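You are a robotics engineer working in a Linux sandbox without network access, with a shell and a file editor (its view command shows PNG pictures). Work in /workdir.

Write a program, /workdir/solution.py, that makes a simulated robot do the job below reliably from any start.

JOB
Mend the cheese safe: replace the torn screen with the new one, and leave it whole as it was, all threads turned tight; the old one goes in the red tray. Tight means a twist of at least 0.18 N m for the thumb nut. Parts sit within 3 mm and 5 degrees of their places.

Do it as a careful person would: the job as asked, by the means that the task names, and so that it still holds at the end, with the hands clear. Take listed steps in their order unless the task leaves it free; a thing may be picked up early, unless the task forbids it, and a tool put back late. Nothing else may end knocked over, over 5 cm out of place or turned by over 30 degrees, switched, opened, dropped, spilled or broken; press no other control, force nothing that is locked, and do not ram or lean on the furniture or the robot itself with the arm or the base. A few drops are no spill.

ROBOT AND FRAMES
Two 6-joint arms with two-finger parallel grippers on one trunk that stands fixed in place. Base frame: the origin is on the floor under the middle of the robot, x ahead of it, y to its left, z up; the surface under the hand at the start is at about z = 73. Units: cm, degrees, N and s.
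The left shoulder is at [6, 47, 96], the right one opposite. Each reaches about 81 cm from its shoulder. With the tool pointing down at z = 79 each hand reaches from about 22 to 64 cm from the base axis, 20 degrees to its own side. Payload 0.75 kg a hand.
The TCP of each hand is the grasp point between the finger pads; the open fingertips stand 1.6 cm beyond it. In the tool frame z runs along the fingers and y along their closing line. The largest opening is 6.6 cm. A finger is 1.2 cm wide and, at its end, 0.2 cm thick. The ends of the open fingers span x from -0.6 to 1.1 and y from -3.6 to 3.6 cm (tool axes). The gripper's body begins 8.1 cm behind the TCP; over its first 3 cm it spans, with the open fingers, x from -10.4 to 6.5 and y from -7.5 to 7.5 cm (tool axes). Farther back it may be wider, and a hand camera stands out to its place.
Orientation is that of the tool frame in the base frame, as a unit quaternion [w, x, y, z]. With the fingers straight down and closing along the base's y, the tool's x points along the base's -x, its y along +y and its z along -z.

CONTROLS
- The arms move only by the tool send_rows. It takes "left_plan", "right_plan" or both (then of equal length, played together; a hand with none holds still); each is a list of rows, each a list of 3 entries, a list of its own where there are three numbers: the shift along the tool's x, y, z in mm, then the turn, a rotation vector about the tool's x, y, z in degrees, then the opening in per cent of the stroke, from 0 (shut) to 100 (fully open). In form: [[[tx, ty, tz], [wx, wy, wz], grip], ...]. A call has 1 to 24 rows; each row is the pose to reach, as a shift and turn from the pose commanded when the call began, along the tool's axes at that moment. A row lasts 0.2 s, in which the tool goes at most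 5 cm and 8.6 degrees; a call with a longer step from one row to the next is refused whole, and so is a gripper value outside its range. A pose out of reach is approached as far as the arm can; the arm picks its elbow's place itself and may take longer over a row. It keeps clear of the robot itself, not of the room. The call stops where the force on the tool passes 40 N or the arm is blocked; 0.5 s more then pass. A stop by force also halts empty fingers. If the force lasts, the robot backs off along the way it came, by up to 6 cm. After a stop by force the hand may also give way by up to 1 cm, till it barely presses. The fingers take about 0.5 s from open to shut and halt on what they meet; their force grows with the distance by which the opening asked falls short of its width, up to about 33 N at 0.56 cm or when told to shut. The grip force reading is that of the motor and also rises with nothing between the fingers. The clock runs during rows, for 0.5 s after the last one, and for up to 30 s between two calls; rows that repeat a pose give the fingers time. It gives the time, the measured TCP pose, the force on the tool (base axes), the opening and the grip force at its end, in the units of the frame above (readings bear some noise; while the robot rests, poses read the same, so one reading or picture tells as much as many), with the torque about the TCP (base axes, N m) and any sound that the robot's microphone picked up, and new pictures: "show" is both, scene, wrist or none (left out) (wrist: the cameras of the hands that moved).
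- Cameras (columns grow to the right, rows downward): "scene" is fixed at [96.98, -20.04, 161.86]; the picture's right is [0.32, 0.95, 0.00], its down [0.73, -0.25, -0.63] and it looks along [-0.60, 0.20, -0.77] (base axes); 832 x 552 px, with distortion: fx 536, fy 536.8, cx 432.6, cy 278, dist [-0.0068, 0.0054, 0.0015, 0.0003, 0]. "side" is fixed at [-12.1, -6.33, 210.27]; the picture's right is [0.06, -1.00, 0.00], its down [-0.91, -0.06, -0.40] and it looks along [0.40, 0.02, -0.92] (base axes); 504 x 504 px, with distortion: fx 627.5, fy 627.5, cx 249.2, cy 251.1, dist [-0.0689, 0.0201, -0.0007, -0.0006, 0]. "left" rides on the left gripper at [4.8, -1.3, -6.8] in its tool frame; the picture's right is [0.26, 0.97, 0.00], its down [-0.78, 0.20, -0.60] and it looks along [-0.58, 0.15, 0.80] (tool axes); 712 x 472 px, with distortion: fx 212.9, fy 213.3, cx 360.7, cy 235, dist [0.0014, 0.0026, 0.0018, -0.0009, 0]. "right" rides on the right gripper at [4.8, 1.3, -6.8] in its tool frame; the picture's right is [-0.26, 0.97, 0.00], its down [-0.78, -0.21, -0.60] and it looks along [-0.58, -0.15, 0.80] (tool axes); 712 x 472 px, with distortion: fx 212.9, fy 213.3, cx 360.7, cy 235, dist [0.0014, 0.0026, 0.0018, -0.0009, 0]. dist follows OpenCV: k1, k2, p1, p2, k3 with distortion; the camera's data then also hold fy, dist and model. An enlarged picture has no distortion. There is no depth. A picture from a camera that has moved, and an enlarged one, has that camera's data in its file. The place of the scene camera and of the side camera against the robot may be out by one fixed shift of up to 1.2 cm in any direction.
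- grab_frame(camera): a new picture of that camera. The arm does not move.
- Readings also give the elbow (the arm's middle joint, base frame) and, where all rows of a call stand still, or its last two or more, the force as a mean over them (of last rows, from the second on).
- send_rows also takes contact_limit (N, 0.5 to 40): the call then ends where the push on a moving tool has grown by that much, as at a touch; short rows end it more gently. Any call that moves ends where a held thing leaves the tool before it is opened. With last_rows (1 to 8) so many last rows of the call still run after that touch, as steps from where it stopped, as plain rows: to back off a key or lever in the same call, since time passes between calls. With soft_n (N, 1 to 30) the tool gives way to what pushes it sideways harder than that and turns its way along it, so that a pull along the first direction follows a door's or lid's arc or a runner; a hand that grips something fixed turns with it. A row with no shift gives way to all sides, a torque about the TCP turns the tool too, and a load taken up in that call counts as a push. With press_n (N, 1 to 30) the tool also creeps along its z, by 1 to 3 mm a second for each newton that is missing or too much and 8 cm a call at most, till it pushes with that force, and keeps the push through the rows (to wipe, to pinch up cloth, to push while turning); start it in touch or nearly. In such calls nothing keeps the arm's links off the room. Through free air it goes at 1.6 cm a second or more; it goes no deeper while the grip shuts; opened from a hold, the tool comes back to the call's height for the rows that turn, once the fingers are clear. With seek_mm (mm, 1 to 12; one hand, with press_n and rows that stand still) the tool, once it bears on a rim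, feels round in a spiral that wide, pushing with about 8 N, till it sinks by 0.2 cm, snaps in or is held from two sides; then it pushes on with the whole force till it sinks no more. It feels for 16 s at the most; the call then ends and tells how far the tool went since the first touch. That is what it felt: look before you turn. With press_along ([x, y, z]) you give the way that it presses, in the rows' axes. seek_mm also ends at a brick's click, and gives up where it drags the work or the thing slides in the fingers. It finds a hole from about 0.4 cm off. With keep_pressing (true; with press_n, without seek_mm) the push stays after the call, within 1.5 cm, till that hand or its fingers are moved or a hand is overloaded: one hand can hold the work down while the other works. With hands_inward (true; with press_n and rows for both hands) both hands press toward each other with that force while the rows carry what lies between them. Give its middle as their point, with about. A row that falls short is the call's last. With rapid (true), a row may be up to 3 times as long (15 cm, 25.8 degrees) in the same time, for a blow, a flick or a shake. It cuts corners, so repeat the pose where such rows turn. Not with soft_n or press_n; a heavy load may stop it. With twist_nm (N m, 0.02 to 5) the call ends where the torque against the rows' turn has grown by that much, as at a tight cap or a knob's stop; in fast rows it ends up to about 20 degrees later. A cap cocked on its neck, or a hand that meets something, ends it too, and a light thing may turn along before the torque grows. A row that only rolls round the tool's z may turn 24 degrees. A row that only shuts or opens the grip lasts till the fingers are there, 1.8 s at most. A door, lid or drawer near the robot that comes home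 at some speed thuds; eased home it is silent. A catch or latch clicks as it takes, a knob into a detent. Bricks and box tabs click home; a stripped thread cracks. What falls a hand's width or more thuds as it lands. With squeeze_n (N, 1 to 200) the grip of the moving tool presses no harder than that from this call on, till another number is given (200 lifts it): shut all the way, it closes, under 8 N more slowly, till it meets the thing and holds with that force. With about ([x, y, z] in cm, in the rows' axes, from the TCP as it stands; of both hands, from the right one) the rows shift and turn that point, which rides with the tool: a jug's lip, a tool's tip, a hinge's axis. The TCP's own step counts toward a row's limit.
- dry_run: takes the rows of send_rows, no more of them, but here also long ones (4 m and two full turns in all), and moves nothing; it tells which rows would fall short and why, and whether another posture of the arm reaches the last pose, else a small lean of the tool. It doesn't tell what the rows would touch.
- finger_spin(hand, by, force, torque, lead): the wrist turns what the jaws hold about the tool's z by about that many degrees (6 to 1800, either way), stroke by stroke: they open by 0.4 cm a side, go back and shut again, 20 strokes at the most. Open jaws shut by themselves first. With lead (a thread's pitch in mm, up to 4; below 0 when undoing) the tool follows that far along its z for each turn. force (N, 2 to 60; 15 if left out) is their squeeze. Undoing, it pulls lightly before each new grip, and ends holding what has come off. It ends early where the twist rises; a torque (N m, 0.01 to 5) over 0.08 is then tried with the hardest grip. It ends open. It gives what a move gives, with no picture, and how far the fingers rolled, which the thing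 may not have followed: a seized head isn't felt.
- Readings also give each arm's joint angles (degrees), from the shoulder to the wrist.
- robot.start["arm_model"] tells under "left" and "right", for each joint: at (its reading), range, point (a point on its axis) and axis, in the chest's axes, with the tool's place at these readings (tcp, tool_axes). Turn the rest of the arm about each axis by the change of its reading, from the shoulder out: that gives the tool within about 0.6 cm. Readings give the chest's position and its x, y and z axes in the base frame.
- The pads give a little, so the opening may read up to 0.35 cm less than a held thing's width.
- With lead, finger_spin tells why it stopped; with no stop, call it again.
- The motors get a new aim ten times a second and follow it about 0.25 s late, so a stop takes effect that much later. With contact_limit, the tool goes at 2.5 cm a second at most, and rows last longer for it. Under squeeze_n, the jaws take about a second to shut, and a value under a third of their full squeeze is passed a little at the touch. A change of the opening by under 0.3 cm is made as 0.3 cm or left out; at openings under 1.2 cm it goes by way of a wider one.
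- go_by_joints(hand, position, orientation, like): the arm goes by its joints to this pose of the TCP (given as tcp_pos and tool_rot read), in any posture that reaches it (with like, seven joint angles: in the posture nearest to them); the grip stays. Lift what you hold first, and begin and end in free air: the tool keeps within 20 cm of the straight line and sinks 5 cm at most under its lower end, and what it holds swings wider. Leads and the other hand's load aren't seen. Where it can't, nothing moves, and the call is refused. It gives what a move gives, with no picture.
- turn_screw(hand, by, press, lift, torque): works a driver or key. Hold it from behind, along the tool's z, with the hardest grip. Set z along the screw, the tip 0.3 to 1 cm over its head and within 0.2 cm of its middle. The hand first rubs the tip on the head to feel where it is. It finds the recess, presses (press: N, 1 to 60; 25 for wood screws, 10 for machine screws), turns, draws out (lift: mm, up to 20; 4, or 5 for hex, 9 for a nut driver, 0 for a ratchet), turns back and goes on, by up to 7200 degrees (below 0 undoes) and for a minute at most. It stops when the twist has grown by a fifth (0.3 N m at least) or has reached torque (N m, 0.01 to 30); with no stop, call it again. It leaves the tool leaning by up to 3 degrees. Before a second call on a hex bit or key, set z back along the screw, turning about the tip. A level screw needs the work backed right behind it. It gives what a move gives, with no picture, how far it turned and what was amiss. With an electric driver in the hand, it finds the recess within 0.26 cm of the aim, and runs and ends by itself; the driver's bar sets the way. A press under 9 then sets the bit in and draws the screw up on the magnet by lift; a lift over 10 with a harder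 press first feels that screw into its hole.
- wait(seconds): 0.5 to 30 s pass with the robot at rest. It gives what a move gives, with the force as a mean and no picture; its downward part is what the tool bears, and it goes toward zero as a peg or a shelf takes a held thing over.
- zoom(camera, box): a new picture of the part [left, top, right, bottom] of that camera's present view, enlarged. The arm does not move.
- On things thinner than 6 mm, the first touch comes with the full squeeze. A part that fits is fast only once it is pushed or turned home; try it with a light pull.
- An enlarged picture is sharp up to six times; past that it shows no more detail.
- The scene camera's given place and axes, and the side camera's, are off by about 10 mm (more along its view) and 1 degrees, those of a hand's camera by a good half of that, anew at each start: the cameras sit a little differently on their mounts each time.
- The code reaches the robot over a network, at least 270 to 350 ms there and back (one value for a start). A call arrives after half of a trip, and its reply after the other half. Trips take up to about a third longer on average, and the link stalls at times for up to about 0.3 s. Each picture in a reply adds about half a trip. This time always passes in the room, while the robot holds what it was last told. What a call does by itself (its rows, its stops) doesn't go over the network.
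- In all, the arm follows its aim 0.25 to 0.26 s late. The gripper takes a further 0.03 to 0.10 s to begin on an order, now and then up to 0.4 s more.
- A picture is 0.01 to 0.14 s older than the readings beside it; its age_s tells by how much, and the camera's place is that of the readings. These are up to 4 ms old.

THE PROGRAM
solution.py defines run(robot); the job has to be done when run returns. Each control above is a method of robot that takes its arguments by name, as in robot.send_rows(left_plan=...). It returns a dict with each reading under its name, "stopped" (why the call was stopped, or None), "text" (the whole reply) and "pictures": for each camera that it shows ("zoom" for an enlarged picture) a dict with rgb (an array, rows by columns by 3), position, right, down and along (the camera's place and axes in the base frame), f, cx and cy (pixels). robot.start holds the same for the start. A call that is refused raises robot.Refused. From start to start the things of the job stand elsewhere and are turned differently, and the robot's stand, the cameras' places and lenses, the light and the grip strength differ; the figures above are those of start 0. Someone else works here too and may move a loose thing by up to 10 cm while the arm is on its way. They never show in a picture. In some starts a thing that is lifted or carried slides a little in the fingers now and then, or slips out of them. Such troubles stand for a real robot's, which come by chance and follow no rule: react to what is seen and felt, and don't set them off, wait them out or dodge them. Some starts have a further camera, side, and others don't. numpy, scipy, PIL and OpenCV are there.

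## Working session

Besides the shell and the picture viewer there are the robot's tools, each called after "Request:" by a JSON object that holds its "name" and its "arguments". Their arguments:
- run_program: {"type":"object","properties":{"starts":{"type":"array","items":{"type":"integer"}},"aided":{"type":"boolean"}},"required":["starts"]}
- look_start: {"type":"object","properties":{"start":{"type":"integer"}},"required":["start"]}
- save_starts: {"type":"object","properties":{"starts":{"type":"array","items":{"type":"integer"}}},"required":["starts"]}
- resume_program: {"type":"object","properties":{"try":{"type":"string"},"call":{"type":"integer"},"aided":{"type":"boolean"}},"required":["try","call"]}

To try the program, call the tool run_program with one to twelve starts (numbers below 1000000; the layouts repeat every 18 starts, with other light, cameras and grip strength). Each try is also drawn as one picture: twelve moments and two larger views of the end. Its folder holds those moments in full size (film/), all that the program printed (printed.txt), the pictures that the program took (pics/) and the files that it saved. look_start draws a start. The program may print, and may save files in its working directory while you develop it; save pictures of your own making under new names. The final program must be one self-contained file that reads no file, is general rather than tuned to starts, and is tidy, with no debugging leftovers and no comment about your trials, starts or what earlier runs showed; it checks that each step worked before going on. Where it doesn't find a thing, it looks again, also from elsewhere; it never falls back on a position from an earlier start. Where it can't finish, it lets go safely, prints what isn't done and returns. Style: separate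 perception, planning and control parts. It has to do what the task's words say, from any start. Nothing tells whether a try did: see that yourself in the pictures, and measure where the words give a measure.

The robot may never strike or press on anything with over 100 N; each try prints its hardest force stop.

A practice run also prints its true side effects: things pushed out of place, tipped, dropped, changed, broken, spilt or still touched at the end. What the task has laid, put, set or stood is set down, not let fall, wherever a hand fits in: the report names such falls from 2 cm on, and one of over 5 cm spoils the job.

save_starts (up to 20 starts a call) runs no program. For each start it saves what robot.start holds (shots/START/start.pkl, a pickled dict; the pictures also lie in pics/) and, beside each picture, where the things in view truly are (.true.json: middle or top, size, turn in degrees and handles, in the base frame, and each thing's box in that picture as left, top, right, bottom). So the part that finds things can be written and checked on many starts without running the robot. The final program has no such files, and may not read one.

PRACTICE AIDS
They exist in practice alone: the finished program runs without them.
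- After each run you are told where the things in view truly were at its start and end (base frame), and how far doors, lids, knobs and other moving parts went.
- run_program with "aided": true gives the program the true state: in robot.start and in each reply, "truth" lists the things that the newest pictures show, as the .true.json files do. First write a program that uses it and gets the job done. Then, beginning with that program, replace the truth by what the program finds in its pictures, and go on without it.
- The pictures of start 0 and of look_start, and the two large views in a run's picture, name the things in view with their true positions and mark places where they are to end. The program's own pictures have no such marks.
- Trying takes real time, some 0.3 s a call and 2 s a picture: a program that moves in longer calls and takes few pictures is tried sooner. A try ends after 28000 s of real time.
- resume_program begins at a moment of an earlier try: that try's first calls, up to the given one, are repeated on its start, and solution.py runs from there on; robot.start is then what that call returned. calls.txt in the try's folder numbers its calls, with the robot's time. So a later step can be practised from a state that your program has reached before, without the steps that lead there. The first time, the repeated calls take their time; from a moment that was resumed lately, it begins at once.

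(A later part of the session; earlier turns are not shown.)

```bash
cd /workdir; cat src/h_crew.py src/g_control.py
```

```text
class Moved(Trouble):
    """A thing is not where it was last seen."""

    def __init__(self, name):
        super().__init__(f"the {name} is not where it was")
        self.name = name


class Crew:
    """Both arms with their eyes: getting about, finding things, taking them and putting them down."""
    AWAY = shift(z=-100)
    DRAGGED = (1.3, 1.3, 1.3, 8, 8, 8)

    def __init__(self, robot):
        self.robot, self.world = robot, World(robot.start)
        self.plan = Planner(self.world)
        self.arms = {side: Arm(robot, self.world, side) for side in OTHER}
        self.watchers = []
        for side, arm in self.arms.items():
            arm.partner = self.arms[OTHER[side]]

    def look(self, camera):
        return self.world.picture(camera, self.robot.grab_frame(camera=camera)["pictures"][camera])

    def travel(self, side, pose):
        if norm(step_of(inv(pose) @ self.arms[side].pose) / (1, 1, 1, 4, 4, 4)) > 1.5:
            path = self.plan.route(side, pose)
            if path is None:
                raise Trouble(f"there is no clear way for the {side} arm")
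            self.arms[side].follow(path)

    def retire(self, *sides, swing=0):
        """Bring hands to rest, the empty ones wide open, so that their cameras see the most."""
        for side in sides or OTHER:
            self.travel(side, self.plan.rest(side, swing))
            if not self.arms[side].loaded:
                self.arms[side].open_to(WIDEST)

    def withdraw(self, side):
        """Let go of anything that is not being carried, and draw the hand up clear of everything."""
        arm = self.arms[side]
        if not arm.loaded and arm.grip == 0 and not arm.empty:
            arm.open_to(arm.opening + 1.5)
        way = self.plan.way_out(side)
        if norm(way[:3, 3] - arm.pose[:3, 3]) > 1:
            arm.go(way, 0.7, free=False)

    def regard(self, side, target, distance, **ways):
        """Point a hand's camera at a place. Returns its picture, or None if the arm cannot get there."""
        path = self.plan.view(side, target, distance, **ways)
        if path is None:
            return None
        self.arms[side].follow(path)
        return self.look(side)

    # -------------------------------------------------------------------- finding things

    def survey(self, swing=0):
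        """Pictures of the whole table from all cameras."""
        self.retire(swing=swing)
        return [Survey(self.world, self.look(camera)) for camera in self.world.cameras]

    def find(self, name, *searches):
        """Find a thing by the first of some searches that succeeds."""
        if not any(self.search(name, *search) for search in searches):
            raise Trouble(f"the {name} was not found")

    def search(self, name, shape, areas, spread=on_table(2, 5), hints=()):
        """Whether a thing is at any hinted places, or else in the areas that are given for some levels."""
        self.world.put(name, "table", self.AWAY, np.zeros(6), shape)
        if any(self.inspect(name, place, spread) for place in hints):
            return True
        for swing in (0, 25, -25):
            for place in likely_places(self.survey(swing), shape, areas)[:3]:
                if self.inspect(name, place, spread):
                    return True
                areas = {level: area & ~near(place[:3, 3], 3) for level, area in areas.items()}
        return False

    def views(self, name):
        """Pictures of a thing from close by, from one side after another. A nut is looked at from lower and closer."""
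        world, (half, height), small = self.world, extent(self.world.shape(name)), self.world.shape(name) is NUT
        leans, distances = np.roll(range(10, 61, 5), -4 * small), (4,) * small + (8, 14, 24)
        past = moved(world.shape("safe").bulk, world.pose("safe")) if world.root(name) != "safe" else []
        for swing in (0, 40, -40, 75):
            pose = world.pose(name)
            middle = apply(pose, (0, 0, height * (0.85 if tilt(pose) < 20 else 0.5)))
            sides = sorted(self.plan.by_distance(middle), key=lambda side: self.arms[side].loaded)
            for side, distance in product(sides, distances):
                self.retire(OTHER[side])
                bearings = [self.plan.bearing(side, middle) + turn for turn in (swing, -swing, swing / 2, 0)]
                picture = self.regard(side, middle, distance + half, bearings=bearings, leans=leans, past=past)
                if picture:
                    yield picture
                    break

    def inspect(self, name, place, spread):
        """Whether a thing is at or near a place. It has to lie the same way in two views in a row.

        A nut, or the safe with its nuts, also fits well in wrong poses, so all of their poses are compared.
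        """
        world, shape, level, before = self.world, self.world.shape(name), place[2, 3], None
        enough = 1.0 if shape is NUT or shape is SHUT_SAFE else 0.7
        world.put(name, "table", place @ shape.rests[0], spread)
        for picture in self.views(name):
            if before is None:
                places = [Survey(world, picture, name).best_place(shape, near(place[:3, 3], 12), level)[1], place]
                world.put(name, "table", places[0] @ shape.rests[0], spread)
                if picture.camera not in world.gains:
                    world.balance(picture)
            else:
                places = [footing(before, shape, level)]
            places = [world.landed(each, name) for each in places]
            guesses = [("table", each @ rest, spread, shape, each, True) for each in places for rest in shape.rests]
            seen, = world.choose(name, [picture], [(True,)] * (before is not None) + guesses, enough)
            if not seen or seen.share < 0.6:
                break
            if before is not None and alike(before, world.within("table", name), shape):
                return True
            before = world.within("table", name)
        world.put(name, "table", self.AWAY, np.zeros(6))
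        return False

    def confirm(self, picture, name):
        """Make sure that a thing is where it should be, or at least the safe that holds it."""
        root, seen = self.world.root(name), self.world.recheck(picture, name)
        if not (seen[-1] or (root == "safe" and seen[0] and seen[0].count > 80)):
            raise Moved(root)

    # -------------------------------------------------------------------- taking and putting

    def approach(self, side, name, grip, opening, way=UP):
        """Bring an open hand round a thing from some way. `grip` gives the hand's pose from the thing's."""
        arm = self.arms[side]

        def target(height=0.0):
            return shift(*height * way) @ grip(self.world.pose(name))

        arm.open_to(opening)
        self.travel(side, self.plan.overhead(side, target(7), 0))
        self.confirm(self.look(side), name)
        arm.go(target(2.8), 1.5)
        self.confirm(self.look(side), name)
        arm.go(target(), 0.7)
        self.confirm(self.look(side), name)
        arm.settle(target(), 0.15, 0.15, 3)

    def grasp(self, side, name, width):
        arm = self.arms[side]
        arm.shut()
        NOTE("grasp", name, side, arm.opening, arm.reading("grip_force"))
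        if not width - 0.45 < arm.opening < width + 0.25:
            arm.open_to(width + 2)
            raise Moved(name)
        arm.loaded = True
        self.world.hold(name, side, self.world.within(side, name), (0.15, 0.2, 0.15, 1.5, 1.5, 1.5))
        self.world.observe(self.look(side), name)
        self.world.belief.loosen(side + " play", World.JOINT_PLAY)

    def lift(self, side, name, grip, width, way=UP):
        """Take a thing and lift it clear. `grip` gives the hand's pose from the thing's."""
        arm = self.arms[side]
        self.retire(OTHER[side])
        self.approach(side, name, grip, width + 2, way)
        self.grasp(side, name, width)
        arm.draw_up(Planner.LIFT, 0.4)
        self.feel(side, name)
        arm.go(self.plan.overhead(side, arm.pose, arm.pose[2, 3] + 2), 1.0)

    def feel(self, side, name):
        """See how a held thing lies in the hand, a screen also from afar. Returns the hand's picture."""
        cameras = [side] + ["scene"] * (self.world.shape(name) is SCREEN)
        pictures = [self.look(camera) for camera in cameras]
        self.world.track_held(name, pictures)
        return pictures[0]

    def holding(self, side, name, place):
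        """The hand's pose that puts what it holds at `place`."""
        return place @ self.world.within(name, side)

    def set_down(self, side, name, place, grip=None):
        """Put what a hand holds on the table, as it is seen to lie in the hand or by a given grip. Then draw up."""
        arm, world, shape = self.arms[side], self.world, self.world.shape(name)

        def target(height):
            return shift(z=height) @ (self.holding(side, name, place) if grip is None else place @ grip)

        NOTE("park", name, place[:3, 3])
        self.retire(OTHER[side])
        self.travel(side, target(6))
        self.feel(side, name)
        arm.go(target(1.2), 1.2)
        self.feel(side, name)
        arm.go(target(-0.15), 0.3, free=False)
        spot = footing(world.within("table", name), shape, 0)
        arm.open_to(arm.opening + 2)
        world.put(name, "table", spot @ shape.rests[0], on_table(0.3, 2 * (shape is not NUT)), pivot=spot)
        arm.rise(6, 1.0)

    # -------------------------------------------------------------------- fitting things into the safe

    def watch(self, side, name):
        """See how a held thing stands on the safe, and return its pose there."""
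        world, pictures = self.world, [self.look(camera) for camera in (side, *self.watchers)]
        for picture in pictures[:-1]:
            world.observe(picture, "safe")
        self.confirm(pictures[-1], "safe")
        world.track_held(name, pictures)
        for picture in pictures * (name + " stud" in world.things):
            world.observe(picture, name + " stud")
        return world.within("safe", name)

    def over_safe(self, side, name, place, height=0.0):
        """The hand's pose that puts what it holds at some height over a place on the safe."""
        return shift(z=height) @ self.holding(side, name, self.world.pose("safe") @ place)

    def present(self, side, name, place, outside=0.0):
        """Bring a held thing over a place on the safe, and the other hand to where it sees that most nearly face on."""
        world, watcher, half = self.world, OTHER[side], max(extent(self.world.shape(name))[0], 4)
        beside = shift(*outside * place[:2, 3] / max(norm(place[:2, 3]), 1)) @ place
        above, self.watchers, change = self.over_safe(side, name, beside), [], self.plan.setbacks % 3
        self.retire(watcher)
        self.travel(side, self.plan.overhead(side, above, above[2, 3] + 3))
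        self.feel(side, name)
        middle, face = (world.pose("safe") @ place)[:3, 3] - (0, 0, 0.4 * half), (world.pose("safe") @ place)[:3, 0]
        bearing = self.plan.bearing(watcher, middle)
        swings = ((-35, 35), (25, -25), (-45, 15))[change]
        for swing in sorted(swings, key=lambda swing: abs(rot_z(bearing + swing)[:, 0] @ face)):
            bearings = [bearing + turn for turn in (swing, swing / 2, 0)]
            path = self.plan.view(watcher, middle, 9 + 1.2 * half + 1.5 * change, bearings, (60, 50, 40))
            if path:
                self.arms[watcher].follow(path)
                self.watchers = [watcher]
                self.watch(side, name)
        for stop in (beside, place)[not outside:]:
            self.arms[side].go(self.over_safe(side, name, stop, 1.4), 0.6)
            self.watch(side, name)

    def coax(self, side, name, places):
        """Take a held thing through poses on the safe. Returns the hand's last aim."""
        poses = [self.plan.swung(side, self.over_safe(side, name, place), -0.8, 12) for place in places]
        self.arms[side].send(self.arms[side].commands_for(poses), free=False)
        return poses[-1]

    def fit_in(self, side, name, mouth, fitting):
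        """Feel a held part into the mouth of its place, one end after the other, each in ever lower sweeps."""
        def offsets():
            return apply(inv(mouth) @ self.world.within("safe", name), fitting.ends) - fitting.ends

        def within_reach(end):
            tilted = mouth @ with_ends(fitting, sweep(fitting, end, False, 0.6, 0)[-1])
            return self.plan.reaches(side, [self.over_safe(side, name, tilted)], spare=-0.4)

        heights, lead, entered, level = (0.6, 0.3, -0.1, -0.35, -0.55), self.plan.setbacks % 2, False, 0
        stood = self.world.pose("safe")
        for count in range(45):
            lead = next((end for end in (lead, 1 - lead) if entered or within_reach(end)), None)
            if lead is None:
                raise Trouble(f"the {name} lies too far askew in the hand")
            aims, first = sweep(fitting, lead, entered, heights[level], count), offsets()
            first[:, 2] = np.maximum(first[:, 2], aims[0, :, 2])
            aim = self.coax(side, name, [mouth @ with_ends(fitting, ends) for ends in (first, first, *aims)])
            self.watch(side, name)
            height = offsets()[(lead + entered) % 2, 2]
            NOTE("felt", name, lead, entered, heights[level], (offsets() - aims[-1]).ravel())
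            self.arms[side].make_up(aim, max(height - heights[level], 0) * (-0.28 < height < 0.25))
            NOTE("ends", offsets().ravel())
            low = offsets()[:, 2] < -0.28 + 0.13 * entered * (np.arange(2) == lead)
            astray = (abs(offsets()[:, :2]) > fitting.slack).any(1)
            inside = low & ~astray
            if inside.all():
                return
            if abs(offsets()).max() > 2.6 or norm(step_of(inv(stood) @ self.world.pose("safe")) / self.DRAGGED) > 1:
                break
            if inside.any() != entered or (low & astray).any():
                entered, level = inside.any(), int(not (low & astray).any())
            else:
                level = (level + 1) % len(heights)
                lead = lead if level else 1 - lead
            lead = int(inside.argmax()) if entered else lead
        raise Trouble(f"the {name} would not go into its place")

    def push_home(self, side, name, seat):
        """Slide a part that has entered its place down to its seat, in stages."""
        height = (inv(seat) @ self.world.within("safe", name))[2, 3]
        stages = np.linspace(height, -0.3, int(height / 3.2) + 2)
        for top, bottom in zip(stages, stages[1:]):
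            self.coax(side, name, raised(seat, *np.linspace(top, bottom, 10)[1:]))
            found = inv(seat) @ self.watch(side, name)
            NOTE("pushed", bottom, step_of(found), self.arms[side].reading("force"))
            if found[2, 3] > max(bottom + 0.9, 0.35):
                raise Trouble(f"the {name} has jammed")


# ======================================================================== control

class Stopped(Trouble):
    """The robot ended a move early."""


class Arm:
    """Takes one hand to true poses, making up for its joints' offsets, sag and friction.

    A joint comes to rest at its aim, plus its sag, less what it sticks. The sag, the sticking and the pose that
    the robot takes as commanded are only roughly known, and are learnt from every move through free air.
    """
    STICK = np.array([0.2, 0.7, 0.48, 0.11, 0.1, 0.26])
    SAG_DOUBT = np.full(6, 0.22)

    def __init__(self, robot, world, side):
        self.robot, self.world, self.side, self.kinematics = robot, world, side, world.arms[side]
        self.habits, self.grip, self.loaded, self.partner = Belief(), 100.0, False, None
        self.habits.reset("sag", self.SAG_DOUBT)
        self.habits.reset("stick", 0.2 * self.STICK)
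        self.take_in(robot.start)
        self.guess_command()

    def take_in(self, reply):
        self.reply = reply
        joints = self.reading("joint angles")[Kinematics.JOINTS]
        self.world.moved_to(self.side, self.kinematics.refined(joints, self.reading("tcp_pos")))
        self.world.openings[self.side] = self.opening

    def reading(self, name):
        return np.array(self.reply[f"{self.side}_{name}"])

    @property
    def pose(self):
        return self.world.pose(self.side)

    @property
    def joints(self):
        return self.world.joints[self.side]

    @property
    def opening(self):
        return float(self.reading("opening"))

    @property
    def empty(self):
        return self.opening < 0.15

    @property
    def twist(self):
        """The torque that the wrist's last joint bears, with its friction."""
        return -float(self.reading("wrist_torque") @ self.pose[:3, 2])

    @property
    def stick(self):
        return self.STICK + self.habits.of("stick")

    def guess_command(self):
        """Begin anew from the readings, where the robot has moved the commanded pose by itself."""
        self.command, self.way = self.kinematics.forward(self.joints - self.kinematics.sag(self.joints)), np.zeros(6)
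        self.pivot = shift(*self.command[:3, 3])
        self.habits.reset("command", (0.4, 0.4, 0.6, 0.6, 0.6, 0.6))

    def learn(self, travel):
        keep = np.full(6, np.exp(-abs(travel).max() / 12))
        self.habits.fade("sag", keep, self.SAG_DOUBT)
        self.habits.fade("stick", keep ** 0.25, 0.2 * self.STICK)
        self.habits.loosen("command", np.full(6, 0.015))
        tool, jacobian = self.kinematics.jacobian(self.joints)
        levers = np.eye(6)
        levers[:3, 3:] = np.radians(np.cross(np.eye(3), tool[:3, 3] - self.pivot[:3, 3])).T
        sag = self.kinematics.sag(self.joints) + self.habits.of("sag")
        miss = self.joints - (self.kinematics.inverse(self.command) + sag - self.way * self.stick)
        noise = np.where((abs(travel) > 0.03) & (abs(self.way) > 0.9), 0.18, 0.1 + 3 * self.STICK)
        self.habits.measure(np.hstack([np.eye(6), -np.diag(self.way), np.linalg.solve(jacobian, levers)]), miss, noise)
        self.command = self.pivot @ nudge(self.habits.of("command")) @ inv(self.pivot) @ self.command
        self.habits.mean[self.habits.slots["command"]] = 0

    def send(self, commands, grips=None, free=True, **options):
        """Play commanded poses as rows. `free` tells that the hand touches nothing fixed."""
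        grips, before = [self.grip] * len(commands) if grips is None else grips, self.joints
        for first in range(0, len(commands), 24):
            batch = list(zip(commands, grips))[first:first + 24]
            steps = [step_of(inv(self.command) @ command) for command, _ in batch]
            rows = [[(10 * step[:3]).tolist(), step[3:].tolist(), float(grip)] for step, (_, grip) in zip(steps, batch)]
            try:
                self.take_in(self.robot.send_rows(**{self.side + "_plan": rows}, **options))
            except self.robot.Refused as refusal:
                raise Trouble(f"the robot refused a move: {refusal}") from refusal
            self.command, self.grip = batch[-1]
            if self.reply["stopped"]:
                self.partner.take_in(self.reply)
                for arm in (self, self.partner):
                    arm.guess_command()
                raise Stopped(f"the {self.side} arm {self.reply['stopped']}")
            if self.loaded and self.empty:
                raise Stopped(f"the {self.side} hand has lost what it held")
        if free and abs(self.joints - before).max() > 0.1:
            self.learn(self.joints - before)

    def joints_for(self, pose):
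        """The readings that the joints give when the hand truly is at `pose`."""
        return self.kinematics.inverse(pose) - self.world.offsets(self.side)

    def rows_to(self, last, command, widest=8.4):
        step = step_of(inv(last) @ command)
        count = int(max(norm(step[:3]) / 4.8, norm(step[3:]) / widest)) + 1
        return [blend(last, command, (row + 1) / count) for row in range(count)]

    def commands_for(self, poses, widest=8.4):
        """The commands that take the hand through true poses, each joint led by what it sticks."""
        commands, joints = [self.command], self.joints
        for pose in poses:
            ahead = self.joints_for(pose)
            if not self.kinematics.manages(pose, ahead):
                raise Trouble(f"the {self.side} arm cannot take the pose that is needed")
            self.way, joints = np.clip(self.way + 8 * (ahead - joints), -1, 1), ahead
            sag = self.kinematics.sag(ahead) + self.habits.of("sag") * np.exp(-abs(ahead - self.joints).max() / 12)
            commands += self.rows_to(commands[-1], self.kinematics.forward(ahead - sag + self.way * self.stick), widest)
        return commands[1:]

    def follow(self, poses, **options):
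        """Go through poses, easing into the last one."""
        before = poses[-2] if len(poses) > 1 else self.pose
        if norm(step_of(inv(before) @ poses[-1]) / (1, 1, 1, 3, 3, 3)) > 0.8:
            poses = poses[:-1] + [blend(before, poses[-1], share) for share in (0.55, 0.88, 1)]
        self.send(self.commands_for(poses), **options)

    def go(self, pose, pace=2.0, **options):
        """A straight move, at `pace` cm a row at the most."""
        start = self.pose
        step = step_of(inv(start) @ pose)
        count = int(max(norm(step[:3]) / pace, norm(step[3:]) / 6.8)) + 1
        self.follow([blend(start, pose, (row + 1) / count) for row in range(count)], **options)

    def rise(self, height, pace=2.0, **options):
        self.go(shift(z=height) @ self.pose, pace, **options)

    def draw_up(self, height, pace):
        """Lift something out of its seat, making up for its weight."""
        target = shift(z=height) @ self.pose
        self.go(target, pace, free=False)
        self.settle(target, 0.3, 0.25)

    def settle(self, pose, across=0.07, upright=0.15, rounds=5):
        """Correct what friction has left of a move through free air."""
        for _ in range(rounds):
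            error = pose[:3, 3] - self.pose[:3, 3]
            if norm(error[:2]) < across and abs(error[2]) < upright and norm(turn_of(pose @ inv(self.pose))) < 0.7:
                break
            short = self.joints_for(pose) - self.joints
            short *= abs(short) > 0.05
            way = np.where(short, np.sign(short), self.way)
            aim = self.kinematics.inverse(self.command) + 0.9 * short + 0.8 * (way - self.way) * self.stick
            self.way = way
            self.send(self.rows_to(self.command, self.kinematics.forward(aim)), free=False)

    def make_up(self, aim, borne=0.0):
        """Lead the next moves by most of what the hand has missed a pose by, but for the height that it is borne up."""
        miss = self.joints - self.joints_for(shift(z=borne) @ aim)
        self.habits.mean[self.habits.slots["sag"]] += 0.7 * np.clip(miss, -1.5, 1.5)

    def open_to(self, opening):
        grip, self.loaded = min(100.0, 100 * opening / WIDEST), False
        if abs(grip - self.grip) > 1:
            self.send([self.command], [grip], free=False)

    def shut(self):
        self.send([self.command] * 3, [0.0] * 3, free=False)
```

```bash
cd /workdir; awk '$2>500 && $2<720' runs/055_start411/calls.txt | tr '\n' ';' ; echo; ls runs/055_start411/pics | sed -n 1,8p; cat runs/055_start411/pics/$(ls runs/055_start411/pics | grep json | sed -n 100p); ls runs/055_start411/film; cat mont.py; cat dev/stub.py
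```

```text
211 502.6 s send_rows;212 504.0 s send_rows;213 504.4 s grab_frame;214 506.8 s send_rows;215 507.3 s grab_frame;216 509.4 s send_rows;217 510.8 s send_rows;218 513.5 s send_rows;219 513.8 s grab_frame;220 519.8 s send_rows;221 520.3 s grab_frame;222 524.5 s send_rows;223 524.8 s grab_frame;224 526.5 s send_rows;225 532.3 s send_rows;226 533.5 s send_rows;227 533.9 s grab_frame;228 536.2 s send_rows;229 536.7 s grab_frame;230 539.0 s send_rows;231 539.4 s grab_frame;232 540.9 s send_rows;233 542.9 s send_rows;234 543.2 s grab_frame;235 548.7 s send_rows;236 549.0 s grab_frame;237 549.6 s grab_frame;238 552.6 s grab_frame;239 553.2 s grab_frame;240 559.4 s send_rows;241 562.2 s send_rows;242 562.6 s grab_frame;243 563.2 s grab_frame;244 566.8 s send_rows;245 570.9 s send_rows;246 571.4 s grab_frame;247 572.0 s grab_frame;248 572.6 s grab_frame;249 575.4 s send_rows;250 575.7 s grab_frame;251 577.7 s send_rows;252 578.0 s grab_frame;253 580.2 s send_rows;254 580.6 s grab_frame;255 582.1 s send_rows;256 584.6 s send_rows;257 590.2 s send_rows;258 591.5 s send_rows;259 591.8 s grab_frame;260 592.4 s grab_frame;261 598.9 s send_rows;262 603.3 s send_rows;263 603.8 s grab_frame;264 604.5 s grab_frame;265 605.1 s grab_frame;266 605.8 s grab_frame;267 608.4 s send_rows;268 609.9 s send_rows;269 611.4 s send_rows;270 613.1 s send_rows;271 618.8 s send_rows;272 620.5 s send_rows;273 626.3 s send_rows;274 626.8 s grab_frame;275 630.8 s send_rows;276 631.2 s grab_frame;277 636.1 s send_rows;278 637.8 s send_rows;279 639.1 s send_rows;280 642.6 s send_rows;281 643.0 s grab_frame;282 645.3 s send_rows;283 645.7 s grab_frame;284 647.9 s send_rows;285 648.5 s grab_frame;286 649.9 s send_rows;287 651.0 s send_rows;288 652.1 s send_rows;289 653.8 s send_rows;290 654.2 s grab_frame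;291 656.7 s send_rows;292 657.1 s grab_frame;293 657.6 s grab_frame;294 661.6 s send_rows;295 661.9 s grab_frame;296 662.5 s grab_frame;297 668.0 s send_rows;298 668.4 s grab_frame;299 669.0 s grab_frame;300 676.9 s send_rows;301 677.3 s grab_frame;302 678.0 s grab_frame;303 680.6 s wait;304 682.1 s send_rows;305 687.3 s send_rows;306 692.7 s send_rows;307 693.1 s grab_frame;308 697.0 s send_rows;309 697.4 s grab_frame;310 698.9 s grab_frame;311 699.6 s grab_frame;312 703.7 s send_rows;313 708.1 s send_rows;314 708.5 s grab_frame;315 709.1 s grab_frame;316 717.0 s send_rows;317 717.4 s grab_frame;318 718.0 s grab_frame;
000_left.json
000_left.png
000_right.json
000_right.png
000_scene.json
000_scene.png
000_side.json
000_side.png
{"position": [12.5, -2.48, 97.82], "right": [0.0096, 0.9745, 0.2243], "down": [-0.1068, -0.222, 0.9692], "along": [0.9942, -0.0332, 0.102], "f": 212.9, "cx": 360.7, "cy": 235.0, "fy": 213.3, "dist": [0.0014, 0.0026, 0.0018, -0.0009, 0], "model": "radial", "age_s": 0.048}00_0s.png
01_127s.png
02_237s.png
03_553s.png
04_709s.png
05_991s.png
06_1464s.png
07_1756s.png
08_2172s.png
09_2678s.png
10_3131s.png
11_3854s.png
import sys
from PIL import Image, ImageDraw
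def mont(files,out,cols=2,w=712):
    ims=[Image.open(f).convert('RGB') for f in files]
    ims=[im.resize((w,int(im.height*w/im.width))) if im.width>w else im for im in ims]
    h=max(i.height for i in ims)
    W=Image.new('RGB',(w*cols,h*((len(ims)+cols-1)//cols)))
    for i,im in enumerate(ims):
        ImageDraw.Draw(im).text((3,3),files[i].split('/')[-1],fill=(255,255,0))
        W.paste(im,((i%cols)*w,(i//cols)*h))
    W.save(out)
if __name__=='__main__':
    mont(sys.argv[3:],'/tmp/m.png',int(sys.argv[1]),int(sys.argv[2]))
import sys; sys.path.insert(0,'/workdir/dev')
from harness import *
def run(robot):
    auto(robot)
```

```bash
cd /workdir; cat > dev/pix.py <<'E'
import sys,os,re
# list pictures with their call numbers/time (grab_frame calls only; send_rows pictures unknown -> align by order)
d=sys.argv[1]
pics=sorted([p for p in os.listdir(d+'/pics') if p.endswith('png')],key=lambda p:int(p.split('_')[0]))
print(len(pics), pics[:12], pics[-3:])
E
python dev/pix.py runs/055_start411; ls runs/055_start411/pics | grep scene.png | head -40 | tr '\n' ' '; echo; cat dev/harness.py; cat src/d_world.py
```

```text
840 ['000_scene.png', '000_left.png', '000_right.png', '000_side.png', '004_scene.png', '005_right.png', '006_left.png', '007_side.png', '010_left.png', '013_left.png', '016_left.png', '018_left.png'] ['1525_right.png', '1527_left.png', '1528_right.png']
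000_scene.png 004_scene.png 054_scene.png 056_scene.png 066_scene.png 076_scene.png 078_scene.png 273_scene.png 275_scene.png 279_scene.png 284_scene.png 296_scene.png 301_scene.png 330_scene.png 333_scene.png 336_scene.png 348_scene.png 352_scene.png 513_scene.png 517_scene.png 676_scene.png 680_scene.png 
"development only: logging, checkpoints, truth"
import core,time,os,pickle,copy,sys,traceback,re
from core import *
LOG=open('log.txt','a',buffering=1)
def log(*a): print(*a,file=LOG)
CUR={}
class Tap:
    "counts calls and keeps the newest truth"
    def __init__(s,robot):
        s._r=robot; s.start=robot.start; s.Refused=robot.Refused; s.n=0; s.truth=robot.start.get('truth'); s.t=robot.start.get('time_s',0); s.t0=time.time(); CUR['robot']=s
    def __getattr__(s,name):
        if name.startswith('_'): raise AttributeError(name)
        f=getattr(s._r,name)
        def call(**kw):
            s.n+=1; r=f(**kw)
            if r.get('truth'): s.truth=r['truth']
            s.t=r.get('time_s',s.t)
            for c in r.get('pictures') or {}: open('picidx.txt','a').write(f'{s.n} {c}\n')
            extra={k:v for k,v in r.items() if not k.startswith(('left','right','chest','stopped in')) and k not in('stops so far','text','truth','pictures','time_s','arm_model','taken') and v and name!='zoom'}
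            if extra: log(f'  !! call {s.n} {name}',extra)
            return r
        return call
    def __reduce__(s): return (type(None),())
    def tr(s,*names): return ' '.join(f"[{t['name']} {t.get('centre')} {t.get('yaw')} {t.get('tilt')}]" for t in s.truth or [] if t['name'] in names)
last=[None]; SAVE=[True]
def _trace(*a): last[0]=a
def _seen(p,n,f,st,su):
    k=getattr(p,'k',None) or CUR['robot'].n; p.k=k
    log(f'     see {k} {p.camera} {n} {f.share:.2f} {f.count} {st} chi {su:.1f}')
    if SAVE[0]:
        a=last[0]; pts=a[2].points
        p.dbg=draw(p,apply(f.pose,pts),a[3],im=getattr(p,'dbg',None))
        cv2.imwrite(f'dbg_{k:04d}_{p.camera}.jpg',p.dbg[...,::-1])
def _note(*a):
    r=CUR['robot']
    if a[0] in('hover','ends') and r.truth and 'world' in CUR:
        W=CUR['world']; h=[n for sd in OTHER for n in W.held(sd)][0]; tn={'roof':'safe roof','new screen':'new screen'}.get(h,'thumb nut'); mid={'roof':2,'new screen':6.45}.get(h,.8)
        sf=get(r.truth,'cheese safe'); bel=apply(W.pose(h),(0,0,mid))-apply(W.pose('safe'),(0,0,8.8))
        if sf and get(r.truth,tn): a+=('visionerr',min((bel-(np.array(t['centre'])-sf[0]['centre']) for t in get(r.truth,tn)),key=norm))
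    log(f'n{r.n} t{r.t}',*[round(float(x),2) if isinstance(x,float) else x for x in a])
core.TRACE=_trace; core.SEEN=_seen; core.NOTE=NOTE=_note
def rep(A,tag=''):
    log(f"{tag} n{A.robot.n} t{A.robot.t} P{A.pose[:3,3]} F{A.reading('force')} Tq{A.reading('wrist_torque')} o{A.opening} g{A.reading('grip_force')} q{A.joints}")
OPS=[None]; DEPTH=[0]
def _rec(cls,name):
    f=getattr(cls,name)
    def g(s,*a,**k):
        top=DEPTH[0]==0 and OPS[0] is not None and s in (CUR.get('world'),getattr(CUR.get('world'),'belief',None))
        DEPTH[0]+=1
        try: r=f(s,*a,**k)
        finally: DEPTH[0]-=1
        if top:
            R=CUR['robot']; b=a
            if name=='picture': r.k=R.n; b=(a[0],R.n)
            elif a and isinstance(a[0],Picture): b=(a[0].k,)+a[1:]
            elif name in('track_held','choose'): b=(a[0],[p.k for p in a[1]])+a[2:]
            P_(OPS[0]).dump((name,b,k,dict(CUR['world'].openings),R.n,R.truth if name=='picture' else None)); OPS[0].flush()
        return r
    setattr(cls,name,g)
for _n in 'put hold reshape forget moved_to picture balance observe track_held choose recheck'.split(): _rec(World,_n)
_rec(Belief,'loosen')
def record(job):
    CUR['world']=job.world; OPS[0]=open('ops.pkl','wb'); P_(OPS[0]).dump(job.world)
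def replay(run,hook=None,last=1e9,ck=None):
    f=open(f'/workdir/runs/{run}/ops.pkl','rb'); W=U_(f).load(); P=pics(run); got={}; n0=-1
    if ck is not None: n0,job=load(f'{run}/ck_{ck}'); W=job.world
    class R: n=0; t=0; truth=None
    CUR['robot']=R
    while True:
        try: name,a,k,W.openings,R.n,th=U_(f).load()
        except EOFError: return W
        if R.n>last: return W
        if R.n<n0 or R.n==n0 and not (name=='put' and 'stud' in a[0]): continue
        if name=='picture': R.truth=th; got={a[1]:W.picture(a[0],P[a[1]][1]()),**dict(list(got.items())[:5])}; got[a[1]].k=a[1]; r=got[a[1]]
        elif name=='track_held' and isinstance(a[0],int): a=(a[1],[a[0]]); r=W.track_held(a[0],[got[a[1][0]]])
        elif name in('track_held','choose'): r=getattr(W,name)(a[0],[got[i] for i in a[1]],*a[2:],**k)
        elif name in('balance','observe','recheck'): r=getattr(W,name)(got[a[0]],*a[1:],**k)
        else: r=getattr(W.belief if name=='loosen' else W,name)(*a,**k)
        if hook: hook(W,R,name,a,r)
class P_(pickle.Pickler):
    def persistent_id(s,o):
        if isinstance(o,Shape):
            for k,v in vars(core).items():
                if v is o: return k
            for e in (None,0,1,2,3):
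                if o.marks and (o is open_safe(e) or o is open_safe()): return f'open_safe({e})' if o is open_safe(e) else 'open_safe()'
class OldThing(tuple):
    def __new__(c,*a): return Thing(a[0],a[1],np.eye(4),a[2]) if len(a)==3 else Thing(*a)
class U_(pickle.Unpickler):
    def find_class(s,m,n): return OldThing if n=='Thing' else super().find_class(m,n)
    def persistent_load(s,k): return eval(k,vars(core))
def ck(name,job):
    with open(f'ck_{name}.pkl','wb') as f: P_(f).dump((job.robot.n,job))
    log('ck',name,job.robot.n)
def load(path):
    n,job=U_(open('/workdir/runs/'+path+'.pkl','rb')).load(); vars(job.plan).setdefault('setbacks',0); vars(job).setdefault("watchers",[]); vars(job).setdefault("nips",{n:[] for n in job.NUTS}); return n,job
def unck(robot,path):
    robot.n,job=load(path); job.robot=robot
    for a in job.arms.values(): a.robot=robot
    record(job)
    return job
def state(job):
    W=job.world
    return ' '.join(f"[{n} {W.pose(n)[:3,3]} {heading(W.pose(n)[:3,0]):.0f}]" for n in W.things if W.shape(n).solids and 'stud' not in n)
def play(job,first=0,last=99):
    r=job.robot
    for k,(title,step,*args) in enumerate(job.steps()):
        if not first<=k<=last: continue
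        log(f'== {k} {title} n{r.n} t{r.t} real {time.time()-r.t0:.0f}'); ck(str(k),job)
        try: job.attempt(step,*args) if hasattr(job,'attempt') else step(*args)
        except Exception as e:
            log(traceback.format_exc()); print('FAILED',k,title,repr(e)); return False
        log('   believe',state(job))
        if r.truth: log('   truth',' '.join(f"[{t['name']} {t.get('centre')} {t.get('yaw')} {t.get('tilt')}]" for t in r.truth if t['name'] not in('fly screen','scrap tray')))
    log(f'== end n{r.n} t{r.t} real {time.time()-r.t0:.0f}'); ck('end',job); return True

def pics(run):
    "call number -> (camera, loader)"
    idx=[l.split() for l in open(f'/workdir/runs/{run}/picidx.txt')]; fs=sorted(glob.glob(f'/workdir/runs/{run}/pics/*.png'),key=lambda f:int(os.path.basename(f).split('_')[0]))[-len(idx):]
    return {int(n):(c,lambda f=f,c=c:loadpic(run,int(os.path.basename(f).split('_')[0]),c)) for (n,c),f in zip(idx,fs)}
def auto(robot,last=99):
    "a fresh try, or the checkpoint that matches a resumed one"
    r=Tap(robot); t=robot.start['time_s']
    if not t:
        job=Job(r); record(job); return play(job,0,last)
    best=None
    for f in sorted(glob.glob('/workdir/runs/*/log.txt')):
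        for l in open(f):
            m=re.match(r'== (\w+) .*n(\d+) t([\d.]+) real',l)
            if m and abs(float(m[3])-t)<1.5:
                path=f.split('/')[-2]+'/ck_'+m[1]
                try: j=load(path)[1]
                except Exception as e: log(path,repr(e)); continue
                d=max(norm(j.arms[s].reading('tcp_pos')-robot.start[s+'_tcp_pos']) for s in OTHER); log(path,d)
                if d<1.2 and (not best or d<best[2]+.02): best=path,m[1],d
    log('resume',best); job=unck(r,best[0]); return play(job,int(best[1]),last)

def which_start(robot):
    def far(s):
        st=pickle.load(open(s+'/start.pkl','rb'))
        return norm(np.subtract(st['pictures']['scene']['position'],robot.start['pictures']['scene']['position']))+norm(np.subtract(st['left_tcp_pos'],robot.start['left_tcp_pos']))
    s=min(glob.glob('/workdir/shots/*'),key=far); return int(s.split('/')[-1]) if far(s)<.5 else None
def inject(name,skip,share):
    "practice only: let go of a carried thing part way along its (skip+1)-th route"
    travel=Crew.travel; n=[skip]
    def t(s,side,pose):
        if name in s.world.held(side) and norm(pose[:3,3]-s.arms[side].pose[:3,3])>8:
            n[0]-=1
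            if n[0]==-1:
                arm=s.arms[side]; path=s.plan.route(side,pose); arm.follow(path[:max(1,int(len(path)*share))])
                log('INJECT drop',name,s.world.pose(name)[:3,3]); arm.loaded=False
                arm.send([arm.command]*4,[100.]*4,free=False); arm.shut(); arm.loaded=True
                raise Stopped('injected drop')
        return travel(s,side,pose)
    Crew.travel=t
def trial(robot,faults={},noside=()):
    s=which_start(robot); log('start',s)
    if s in noside: robot.start['pictures'].pop('side',None)
    if s in faults: inject(*faults[s])
    return auto(robot)
def after_stop(robot,run,ckn,call,side,last=99):
    "go on from a call that was stopped because a held thing left the hand"
    SAVE[0]=False; W=replay(run,last=call,ck=str(ckn-(ckn==4))); SAVE[0]=True
    r=Tap(robot); job=load(f'{run}/ck_{ckn}')[1]; r.n=call; job.robot=r; job.world=job.plan.world=W
    for s,a in job.arms.items():
        a.robot,a.world,a.kinematics=r,W,W.arms[s]; a.take_in(robot.start); a.guess_command(); a.loaded=s==side; a.grip=0. if s==side else a.opening/WIDEST*100
    record(job); job.take_stock(Stopped('slip')); return play(job,ckn,last)
# ======================================================================== perception: the world

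class Belief:
    """A joint Gaussian over named groups of six numbers."""

    def __init__(self):
        self.mean, self.cov, self.slots = np.zeros(0), np.zeros((0, 0)), {}

    def reset(self, name, spread):
        if name not in self.slots:
            self.slots[name] = np.arange(6) + len(self.mean)
            self.mean, self.cov = np.pad(self.mean, (0, 6)), np.pad(self.cov, (0, 6))
        self.fade(name, np.zeros(6), spread)

    def of(self, name):
        return self.mean[self.slots[name]]

    def spread(self, name):
        return np.sqrt(abs(self.cov.diagonal()[self.slots[name]]))

    def fade(self, name, keep, spread):
        """Keep a share of what is known of a group and let the rest go back to `spread` about zero."""
        at = self.slots[name]
        self.mean[at] *= keep
        self.cov[at] *= keep[:, None]
        self.cov[:, at] *= keep
        self.loosen(name, np.sqrt(1 - keep ** 2) * spread)

    def loosen(self, name, spread):
        at = self.slots[name]
        self.cov[at, at] += np.square(spread)

    def linearise(self, predict, names):
        """A predicted pose and how it is nudged by each number of the named groups."""
        pose = predict(self.mean)
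        back, slopes = inv(pose), np.zeros((6, len(self.mean)))
        for index in np.concatenate([self.slots[name] for name in names]):
            if self.cov[index, index] > 0:
                trial = self.mean.copy()
                trial[index] += 0.01
                slopes[:, index] = step_of(back @ predict(trial)) / 0.01
        return pose, slopes

    def measure(self, slopes, miss, noise):
        """Take in a measurement that missed its prediction by `miss`."""
        doubt = slopes @ self.cov @ slopes.T
        self.learn(slopes, doubt @ np.linalg.solve(doubt + np.diag(noise ** 2), miss), np.diag(noise ** -2))

    def learn(self, slopes, step, information):
        """Take in a fit that moved the predicted pose by `step`."""
        cross = self.cov @ slopes.T
        doubt = slopes @ cross
        self.mean = self.mean + cross @ np.linalg.solve(doubt + 1e-8 * np.eye(6), step)
        self.cov = self.cov - cross @ information @ inv(np.eye(6) + doubt @ information) @ cross.T
        self.cov = (self.cov + self.cov.T) / 2


Sighting = namedtuple("Sighting", "share count surprise")
Thing = namedtuple("Thing", "parent pivot pose shape")


def on_table(across, turn):
    """The spread of a pose that is free only in the table's plane."""
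    return across, across, 0, 0, 0, turn


def between_pads(pose, shape):
    """A held thing's pose in the tool frame, as the pads centre it and square it up."""
    axis, kept = (pose[:3, 0], (0, 1, 0)) if shape is SCREEN else (pose[:3, 2], (1, 0, 1))
    pose = PADS @ frame(rot(np.degrees(np.cross(axis, axis * kept / norm(axis * kept))))) @ inv(PADS) @ pose
    return shift(y=-pose[1, 3]) @ pose


def footing(pose, shape, level):
    """The upright frame at some level under the middle of a thing, however that lies."""
    middle = apply(pose, (0, 0, extent(shape)[1] / 2))
    return frame(rot_z(heading(pose[:3, 1]) - 90), (*middle[:2], level))


def alike(first, second, shape):
    """Whether two poses of a thing are turned the same way, as far as that can be seen."""
    change = inv(first) @ second
    return tilt(change) < 15 if shape is NUT else norm(turn_of(change)) < 10


class World:
    """Where the hands, the cameras and the things truly are, as far as the pictures have shown.

    Each thing hangs from a parent at a nominal pose, with an unknown nudge about a pivot. Each arm has unknown
    fixed offsets in its joints, and some play that changes as it moves.
    """
    JOINT_OFFSETS = (1.3, 0.7, 0.7, 3.0, 1.0, 1.8)
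    JOINT_PLAY = np.array([0.08, 0.1, 0.12, 0.2, 0.2, 0.2])
    IN_HAND = np.array([0.15, 0.05, 0.15, 0.6, 2.5, 0.6])
    SLID = np.array([0.35, 0.05, 0.35, 0.6, 6.0, 0.6])

    def __init__(self, start):
        self.belief, self.things, self.gains = Belief(), {}, {}
        self.arms = {side: Kinematics(start, side) for side in ("left", "right")}
        self.joints = {side: arm.home for side, arm in self.arms.items()}
        self.openings = {side: start[side + "_opening"] for side in self.arms}
        self.put("table", None, shift(z=TABLE_HEIGHT), (0, 0, 0.4, 0, 0, 0), TABLE)
        for side in self.arms:
            self.belief.reset(side, self.JOINT_OFFSETS)
            self.belief.reset(side + " play", self.JOINT_PLAY)
        self.cameras = list(start["pictures"])
        for camera, data in start["pictures"].items():
            pose = Picture(camera, data).pose
            if camera in self.arms:
                self.put(camera + " camera", camera, inv(self.arms[camera].tool) @ pose,
                         (0.4, 0.4, 0.6, 0.3, 0.3, 0.3))
            else:
                self.put(camera + " camera", None, pose, (0.9, 0.9, 1.3, 0.8, 0.8, 0.8))

    def put(self, name, parent, pose, spread, shape=None, pivot=None):
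        """Begin anew with a thing, at `pose` in its parent's frame."""
        shape = shape or (self.shape(name) if name in self.things else NOTHING)
        pivot = pose if pivot is None else pivot
        self.things[name] = Thing(parent, pivot, inv(pivot) @ pose, shape)
        self.belief.reset(name, spread)

    def hold(self, name, side, pose, spread):
        """Let a thing go along with a hand from now on, at `pose` in its tool frame."""
        self.put(name, side, pose, spread, pivot=PADS)

    def forget(self, name):
        self.things.pop(name, None)

    def root(self, name):
        """What a thing rests on or in that itself stands on the table or is in a hand."""
        if name in self.arms or self.things[name].parent in ("table", *self.arms):
            return name
        return self.root(self.things[name].parent)

    def held(self, side):
        return [name for name, thing in self.things.items() if thing.parent == side and thing.shape.bulk]

    def reshape(self, name, shape):
        self.things[name] = self.things[name]._replace(shape=shape)

    def moved_to(self, side, joints):
        keep = np.exp(-abs(joints - self.joints[side]).max() / 25 - abs(joints - self.joints[side]) / 4)
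        self.belief.fade(side + " play", keep, self.JOINT_PLAY)
        self.joints[side] = joints

    def offsets(self, side, state=None):
        state = self.belief.mean if state is None else state
        return state[self.belief.slots[side]] + state[self.belief.slots[side + " play"]]

    def pose(self, name, state=None):
        if name is None:
            return np.eye(4)
        state = self.belief.mean if state is None else state
        if name in self.arms:
            return self.arms[name].forward(self.joints[name] + self.offsets(name, state))
        thing = self.things[name]
        return self.pose(thing.parent, state) @ thing.pivot @ nudge(state[self.belief.slots[name]]) @ thing.pose

    def within(self, outer, name, state=None):
        """The pose of one thing in another's frame."""
        return inv(self.pose(outer, state)) @ self.pose(name, state)

    def groups(self, name):
        if name is None:
            return set()
        return {name, name + " play"} if name in self.arms else {name} | self.groups(self.things[name].parent)

    def expect(self, outer, name):
        """The pose of one thing in another's frame, its slopes and its covariance."""
        pose, slopes = self.belief.linearise(lambda state: self.within(outer, name, state),
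                                             self.groups(outer) ^ self.groups(name))
        return pose, slopes, slopes @ self.belief.cov @ slopes.T

    def shape(self, name):
        return hand(round(self.openings[name], 2)) if name in self.arms else self.things[name].shape

    def cover(self, name):
        """The solids with which a thing hides others. The tray is known by its outline but is hollow."""
        return TRAY.bulk if self.shape(name) is TRAY else self.shape(name).solids

    def ground(self, point, without):
        """The height over the table of the top of whatever lies under a point."""
        tops = [0.0]
        for name, thing in self.things.items():
            if thing.shape.solids and without not in (name, self.root(name)) and thing.parent not in self.arms:
                pose = self.within("table", name)
                line = apply(inv(pose), [(*point[:2], 40), (*point[:2], -5)])
                tops += [apply(pose, solid.corners)[:, 2].max() for solid in thing.shape.bulk
                         if solid.hides(line[0], line[1:])[0]]
        return max(tops)

    def landed(self, place, name):
        """A thing's place, lifted on to anything low that lies there."""
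        step = self.ground(place[:3, 3], name) - place[2, 3]
        return shift(z=step * (abs(step) < 3.2)) @ place

    def picture(self, camera, data):
        picture = Picture(camera, data, self.gains.get(camera, 1.0))
        if camera in self.arms:
            tool = picture.pose @ inv(self.things[camera + " camera"].pivot)
            self.moved_to(camera, self.arms[camera].inverse(tool))
        return picture

    def balance(self, picture):
        """Set a camera's white balance by the white roof on the safe."""
        points = ring(2, ROOF_TOP) + ring(4, ROOF_TOP) + ring(6, ROOF_TOP, 8)
        pixels = picture.project(apply(self.within(picture.camera + " camera", "safe"), points))
        samples = picture.rgb[tuple(pixels[picture.inside(pixels)].round().astype(int).T[::-1])]
        samples = samples[samples.min(1) > 0.6 * np.percentile(samples.min(1), 90)] if len(samples) else samples
        if len(samples) >= 10:
            self.gains[picture.camera] = 200 / np.median(samples, 0)
            picture.set_gain(self.gains[picture.camera])

    def observe(self, picture, name, search=False):
        """Look for a thing where it is expected and learn from it. Returns the sighting, or None."""
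        camera, solids = picture.camera + " camera", self.shape(name).solids
        expected, slopes, doubt = self.expect(camera, name)
        screens = [(self.within(camera, other), self.cover(other)) for other in [*self.things, *self.arms]
                   if other != name and self.shape(other).solids and not (search and self.root(other) == name)]
        guesses = [None] + (rough_poses(picture, solids, expected, doubt, screens) if search else [])
        fits = [fit_outline(picture, solids, expected, doubt, screens, guess) for guess in guesses]
        fit = max(filter(None, fits), key=lambda fit: fit.share * fit.count, default=None)
        if fit:
            step = step_of(inv(expected) @ fit.pose)
            surprise = step @ np.linalg.solve(doubt + 1e-8 * np.eye(6), step)
            SEEN(picture, name, fit, step, surprise)
            if fit.share >= 0.5 and surprise < 60:
                self.belief.learn(slopes, step, fit.information)
                return Sighting(fit.share, fit.count, surprise)
        return None

    def best_of(self, name, trials, enough, decline=1.0):
        """Settle on the one of some ways of observing a thing that the pictures bear out best. Returns its sightings.

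        The first is favoured, and is taken at once if its sightings are good `enough`. The worth of the later ones
        falls off by `decline` from one to the next.
        """
        before, outcomes = self.belief, []
        for trial in trials:
            self.belief = deepcopy(before)
            seen = trial()
            merit = sum(each.share ** 2 * each.count * np.exp(-each.surprise / 80) for each in seen if each)
            worth = decline ** len(outcomes) if outcomes else 1.15
            outcomes.append((merit * worth, self.belief, self.things[name], seen))
            if len(outcomes) == 1 and enough(seen):
                break
        _, self.belief, self.things[name], seen = max(outcomes, key=lambda outcome: outcome[0])
        return seen

    def choose(self, name, pictures, guesses, share, decline=1.0):
        """Settle on the best guess at a thing's pose, or on the first if every picture shows a share of its outline.

        Each guess holds the arguments of `put`, or none for the present belief, and tells whether to search round it.
        """
        def trial(*guess):
            if guess[:-1]:
                self.put(name, *guess[:-1])
            return [self.observe(picture, name, guess[-1]) for picture in pictures]

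        return self.best_of(name, [partial(trial, *guess) for guess in guesses],
                            lambda seen: all(each and each.share > share for each in seen), decline)

    def recheck(self, picture, name):
        """Observe what a thing stands on, then the thing. If they fit poorly, they or the arm may be farther off."""
        root = self.root(name)

        def trial(slack, play):
            self.belief.loosen(root, np.multiply(slack, self.belief.spread(root) > 0))
            if picture.camera in self.arms:
                self.belief.loosen(picture.camera + " play", play * self.JOINT_PLAY)
            return [self.observe(picture, each, play > 0) for each in dict.fromkeys((root, name))]

        return self.best_of(name, [partial(trial, on_table(0.12, 0.8), 0), partial(trial, on_table(0.8, 4), 3)],
                            lambda seen: seen[-1] and all(each.share > 0.6 > each.surprise / 40
                                                          for each in seen if each))

    def track_held(self, name, pictures):
        """Follow a held thing, which may have slid or swung round between the pads."""
        side, shape = self.things[name].parent, self.shape(name)
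        pose = inv(PADS) @ between_pads(self.within(side, name), shape)
        ways = [(0, self.IN_HAND), (0, self.SLID)]
        ways += [(way * swing, self.IN_HAND) for swing in (6, 12, 20, 30, 45, 60) for way in (-1, 1)]
        return self.choose(name, pictures, [(side, PADS @ frame(rot([0, swing, 0])) @ pose, spread, shape, PADS,
                                             spread is not self.IN_HAND) for swing, spread in ways], 0.65, 0.975)
```

```bash
cd /workdir; ls runs/055_start411/pics | grep png | sort -n | awk -F_ '$1>255 && $1<356' | tr '\n' ' '; P=runs/055_start411/pics; python mont.py 3 560 $P/{273,279,284,296,301,330,333,336,348}_scene.png
```

```text
256_left.png 258_left.png 263_left.png 265_left.png 267_left.png 270_left.png 272_left.png 273_scene.png 274_left.png 275_scene.png 278_left.png 279_scene.png 282_left.png 283_right.png 284_scene.png 286_right.png 288_right.png 290_right.png 295_right.png 296_scene.png 299_right.png 300_right.png 301_scene.png 302_right.png 310_right.png 312_right.png 318_left.png 320_left.png 322_left.png 327_left.png 329_left.png 330_scene.png 332_left.png 333_scene.png 335_left.png 336_scene.png 338_left.png 339_right.png 344_right.png 346_right.png 347_left.png 348_scene.png 351_left.png 352_scene.png 354_left.png 355_right.png 
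```

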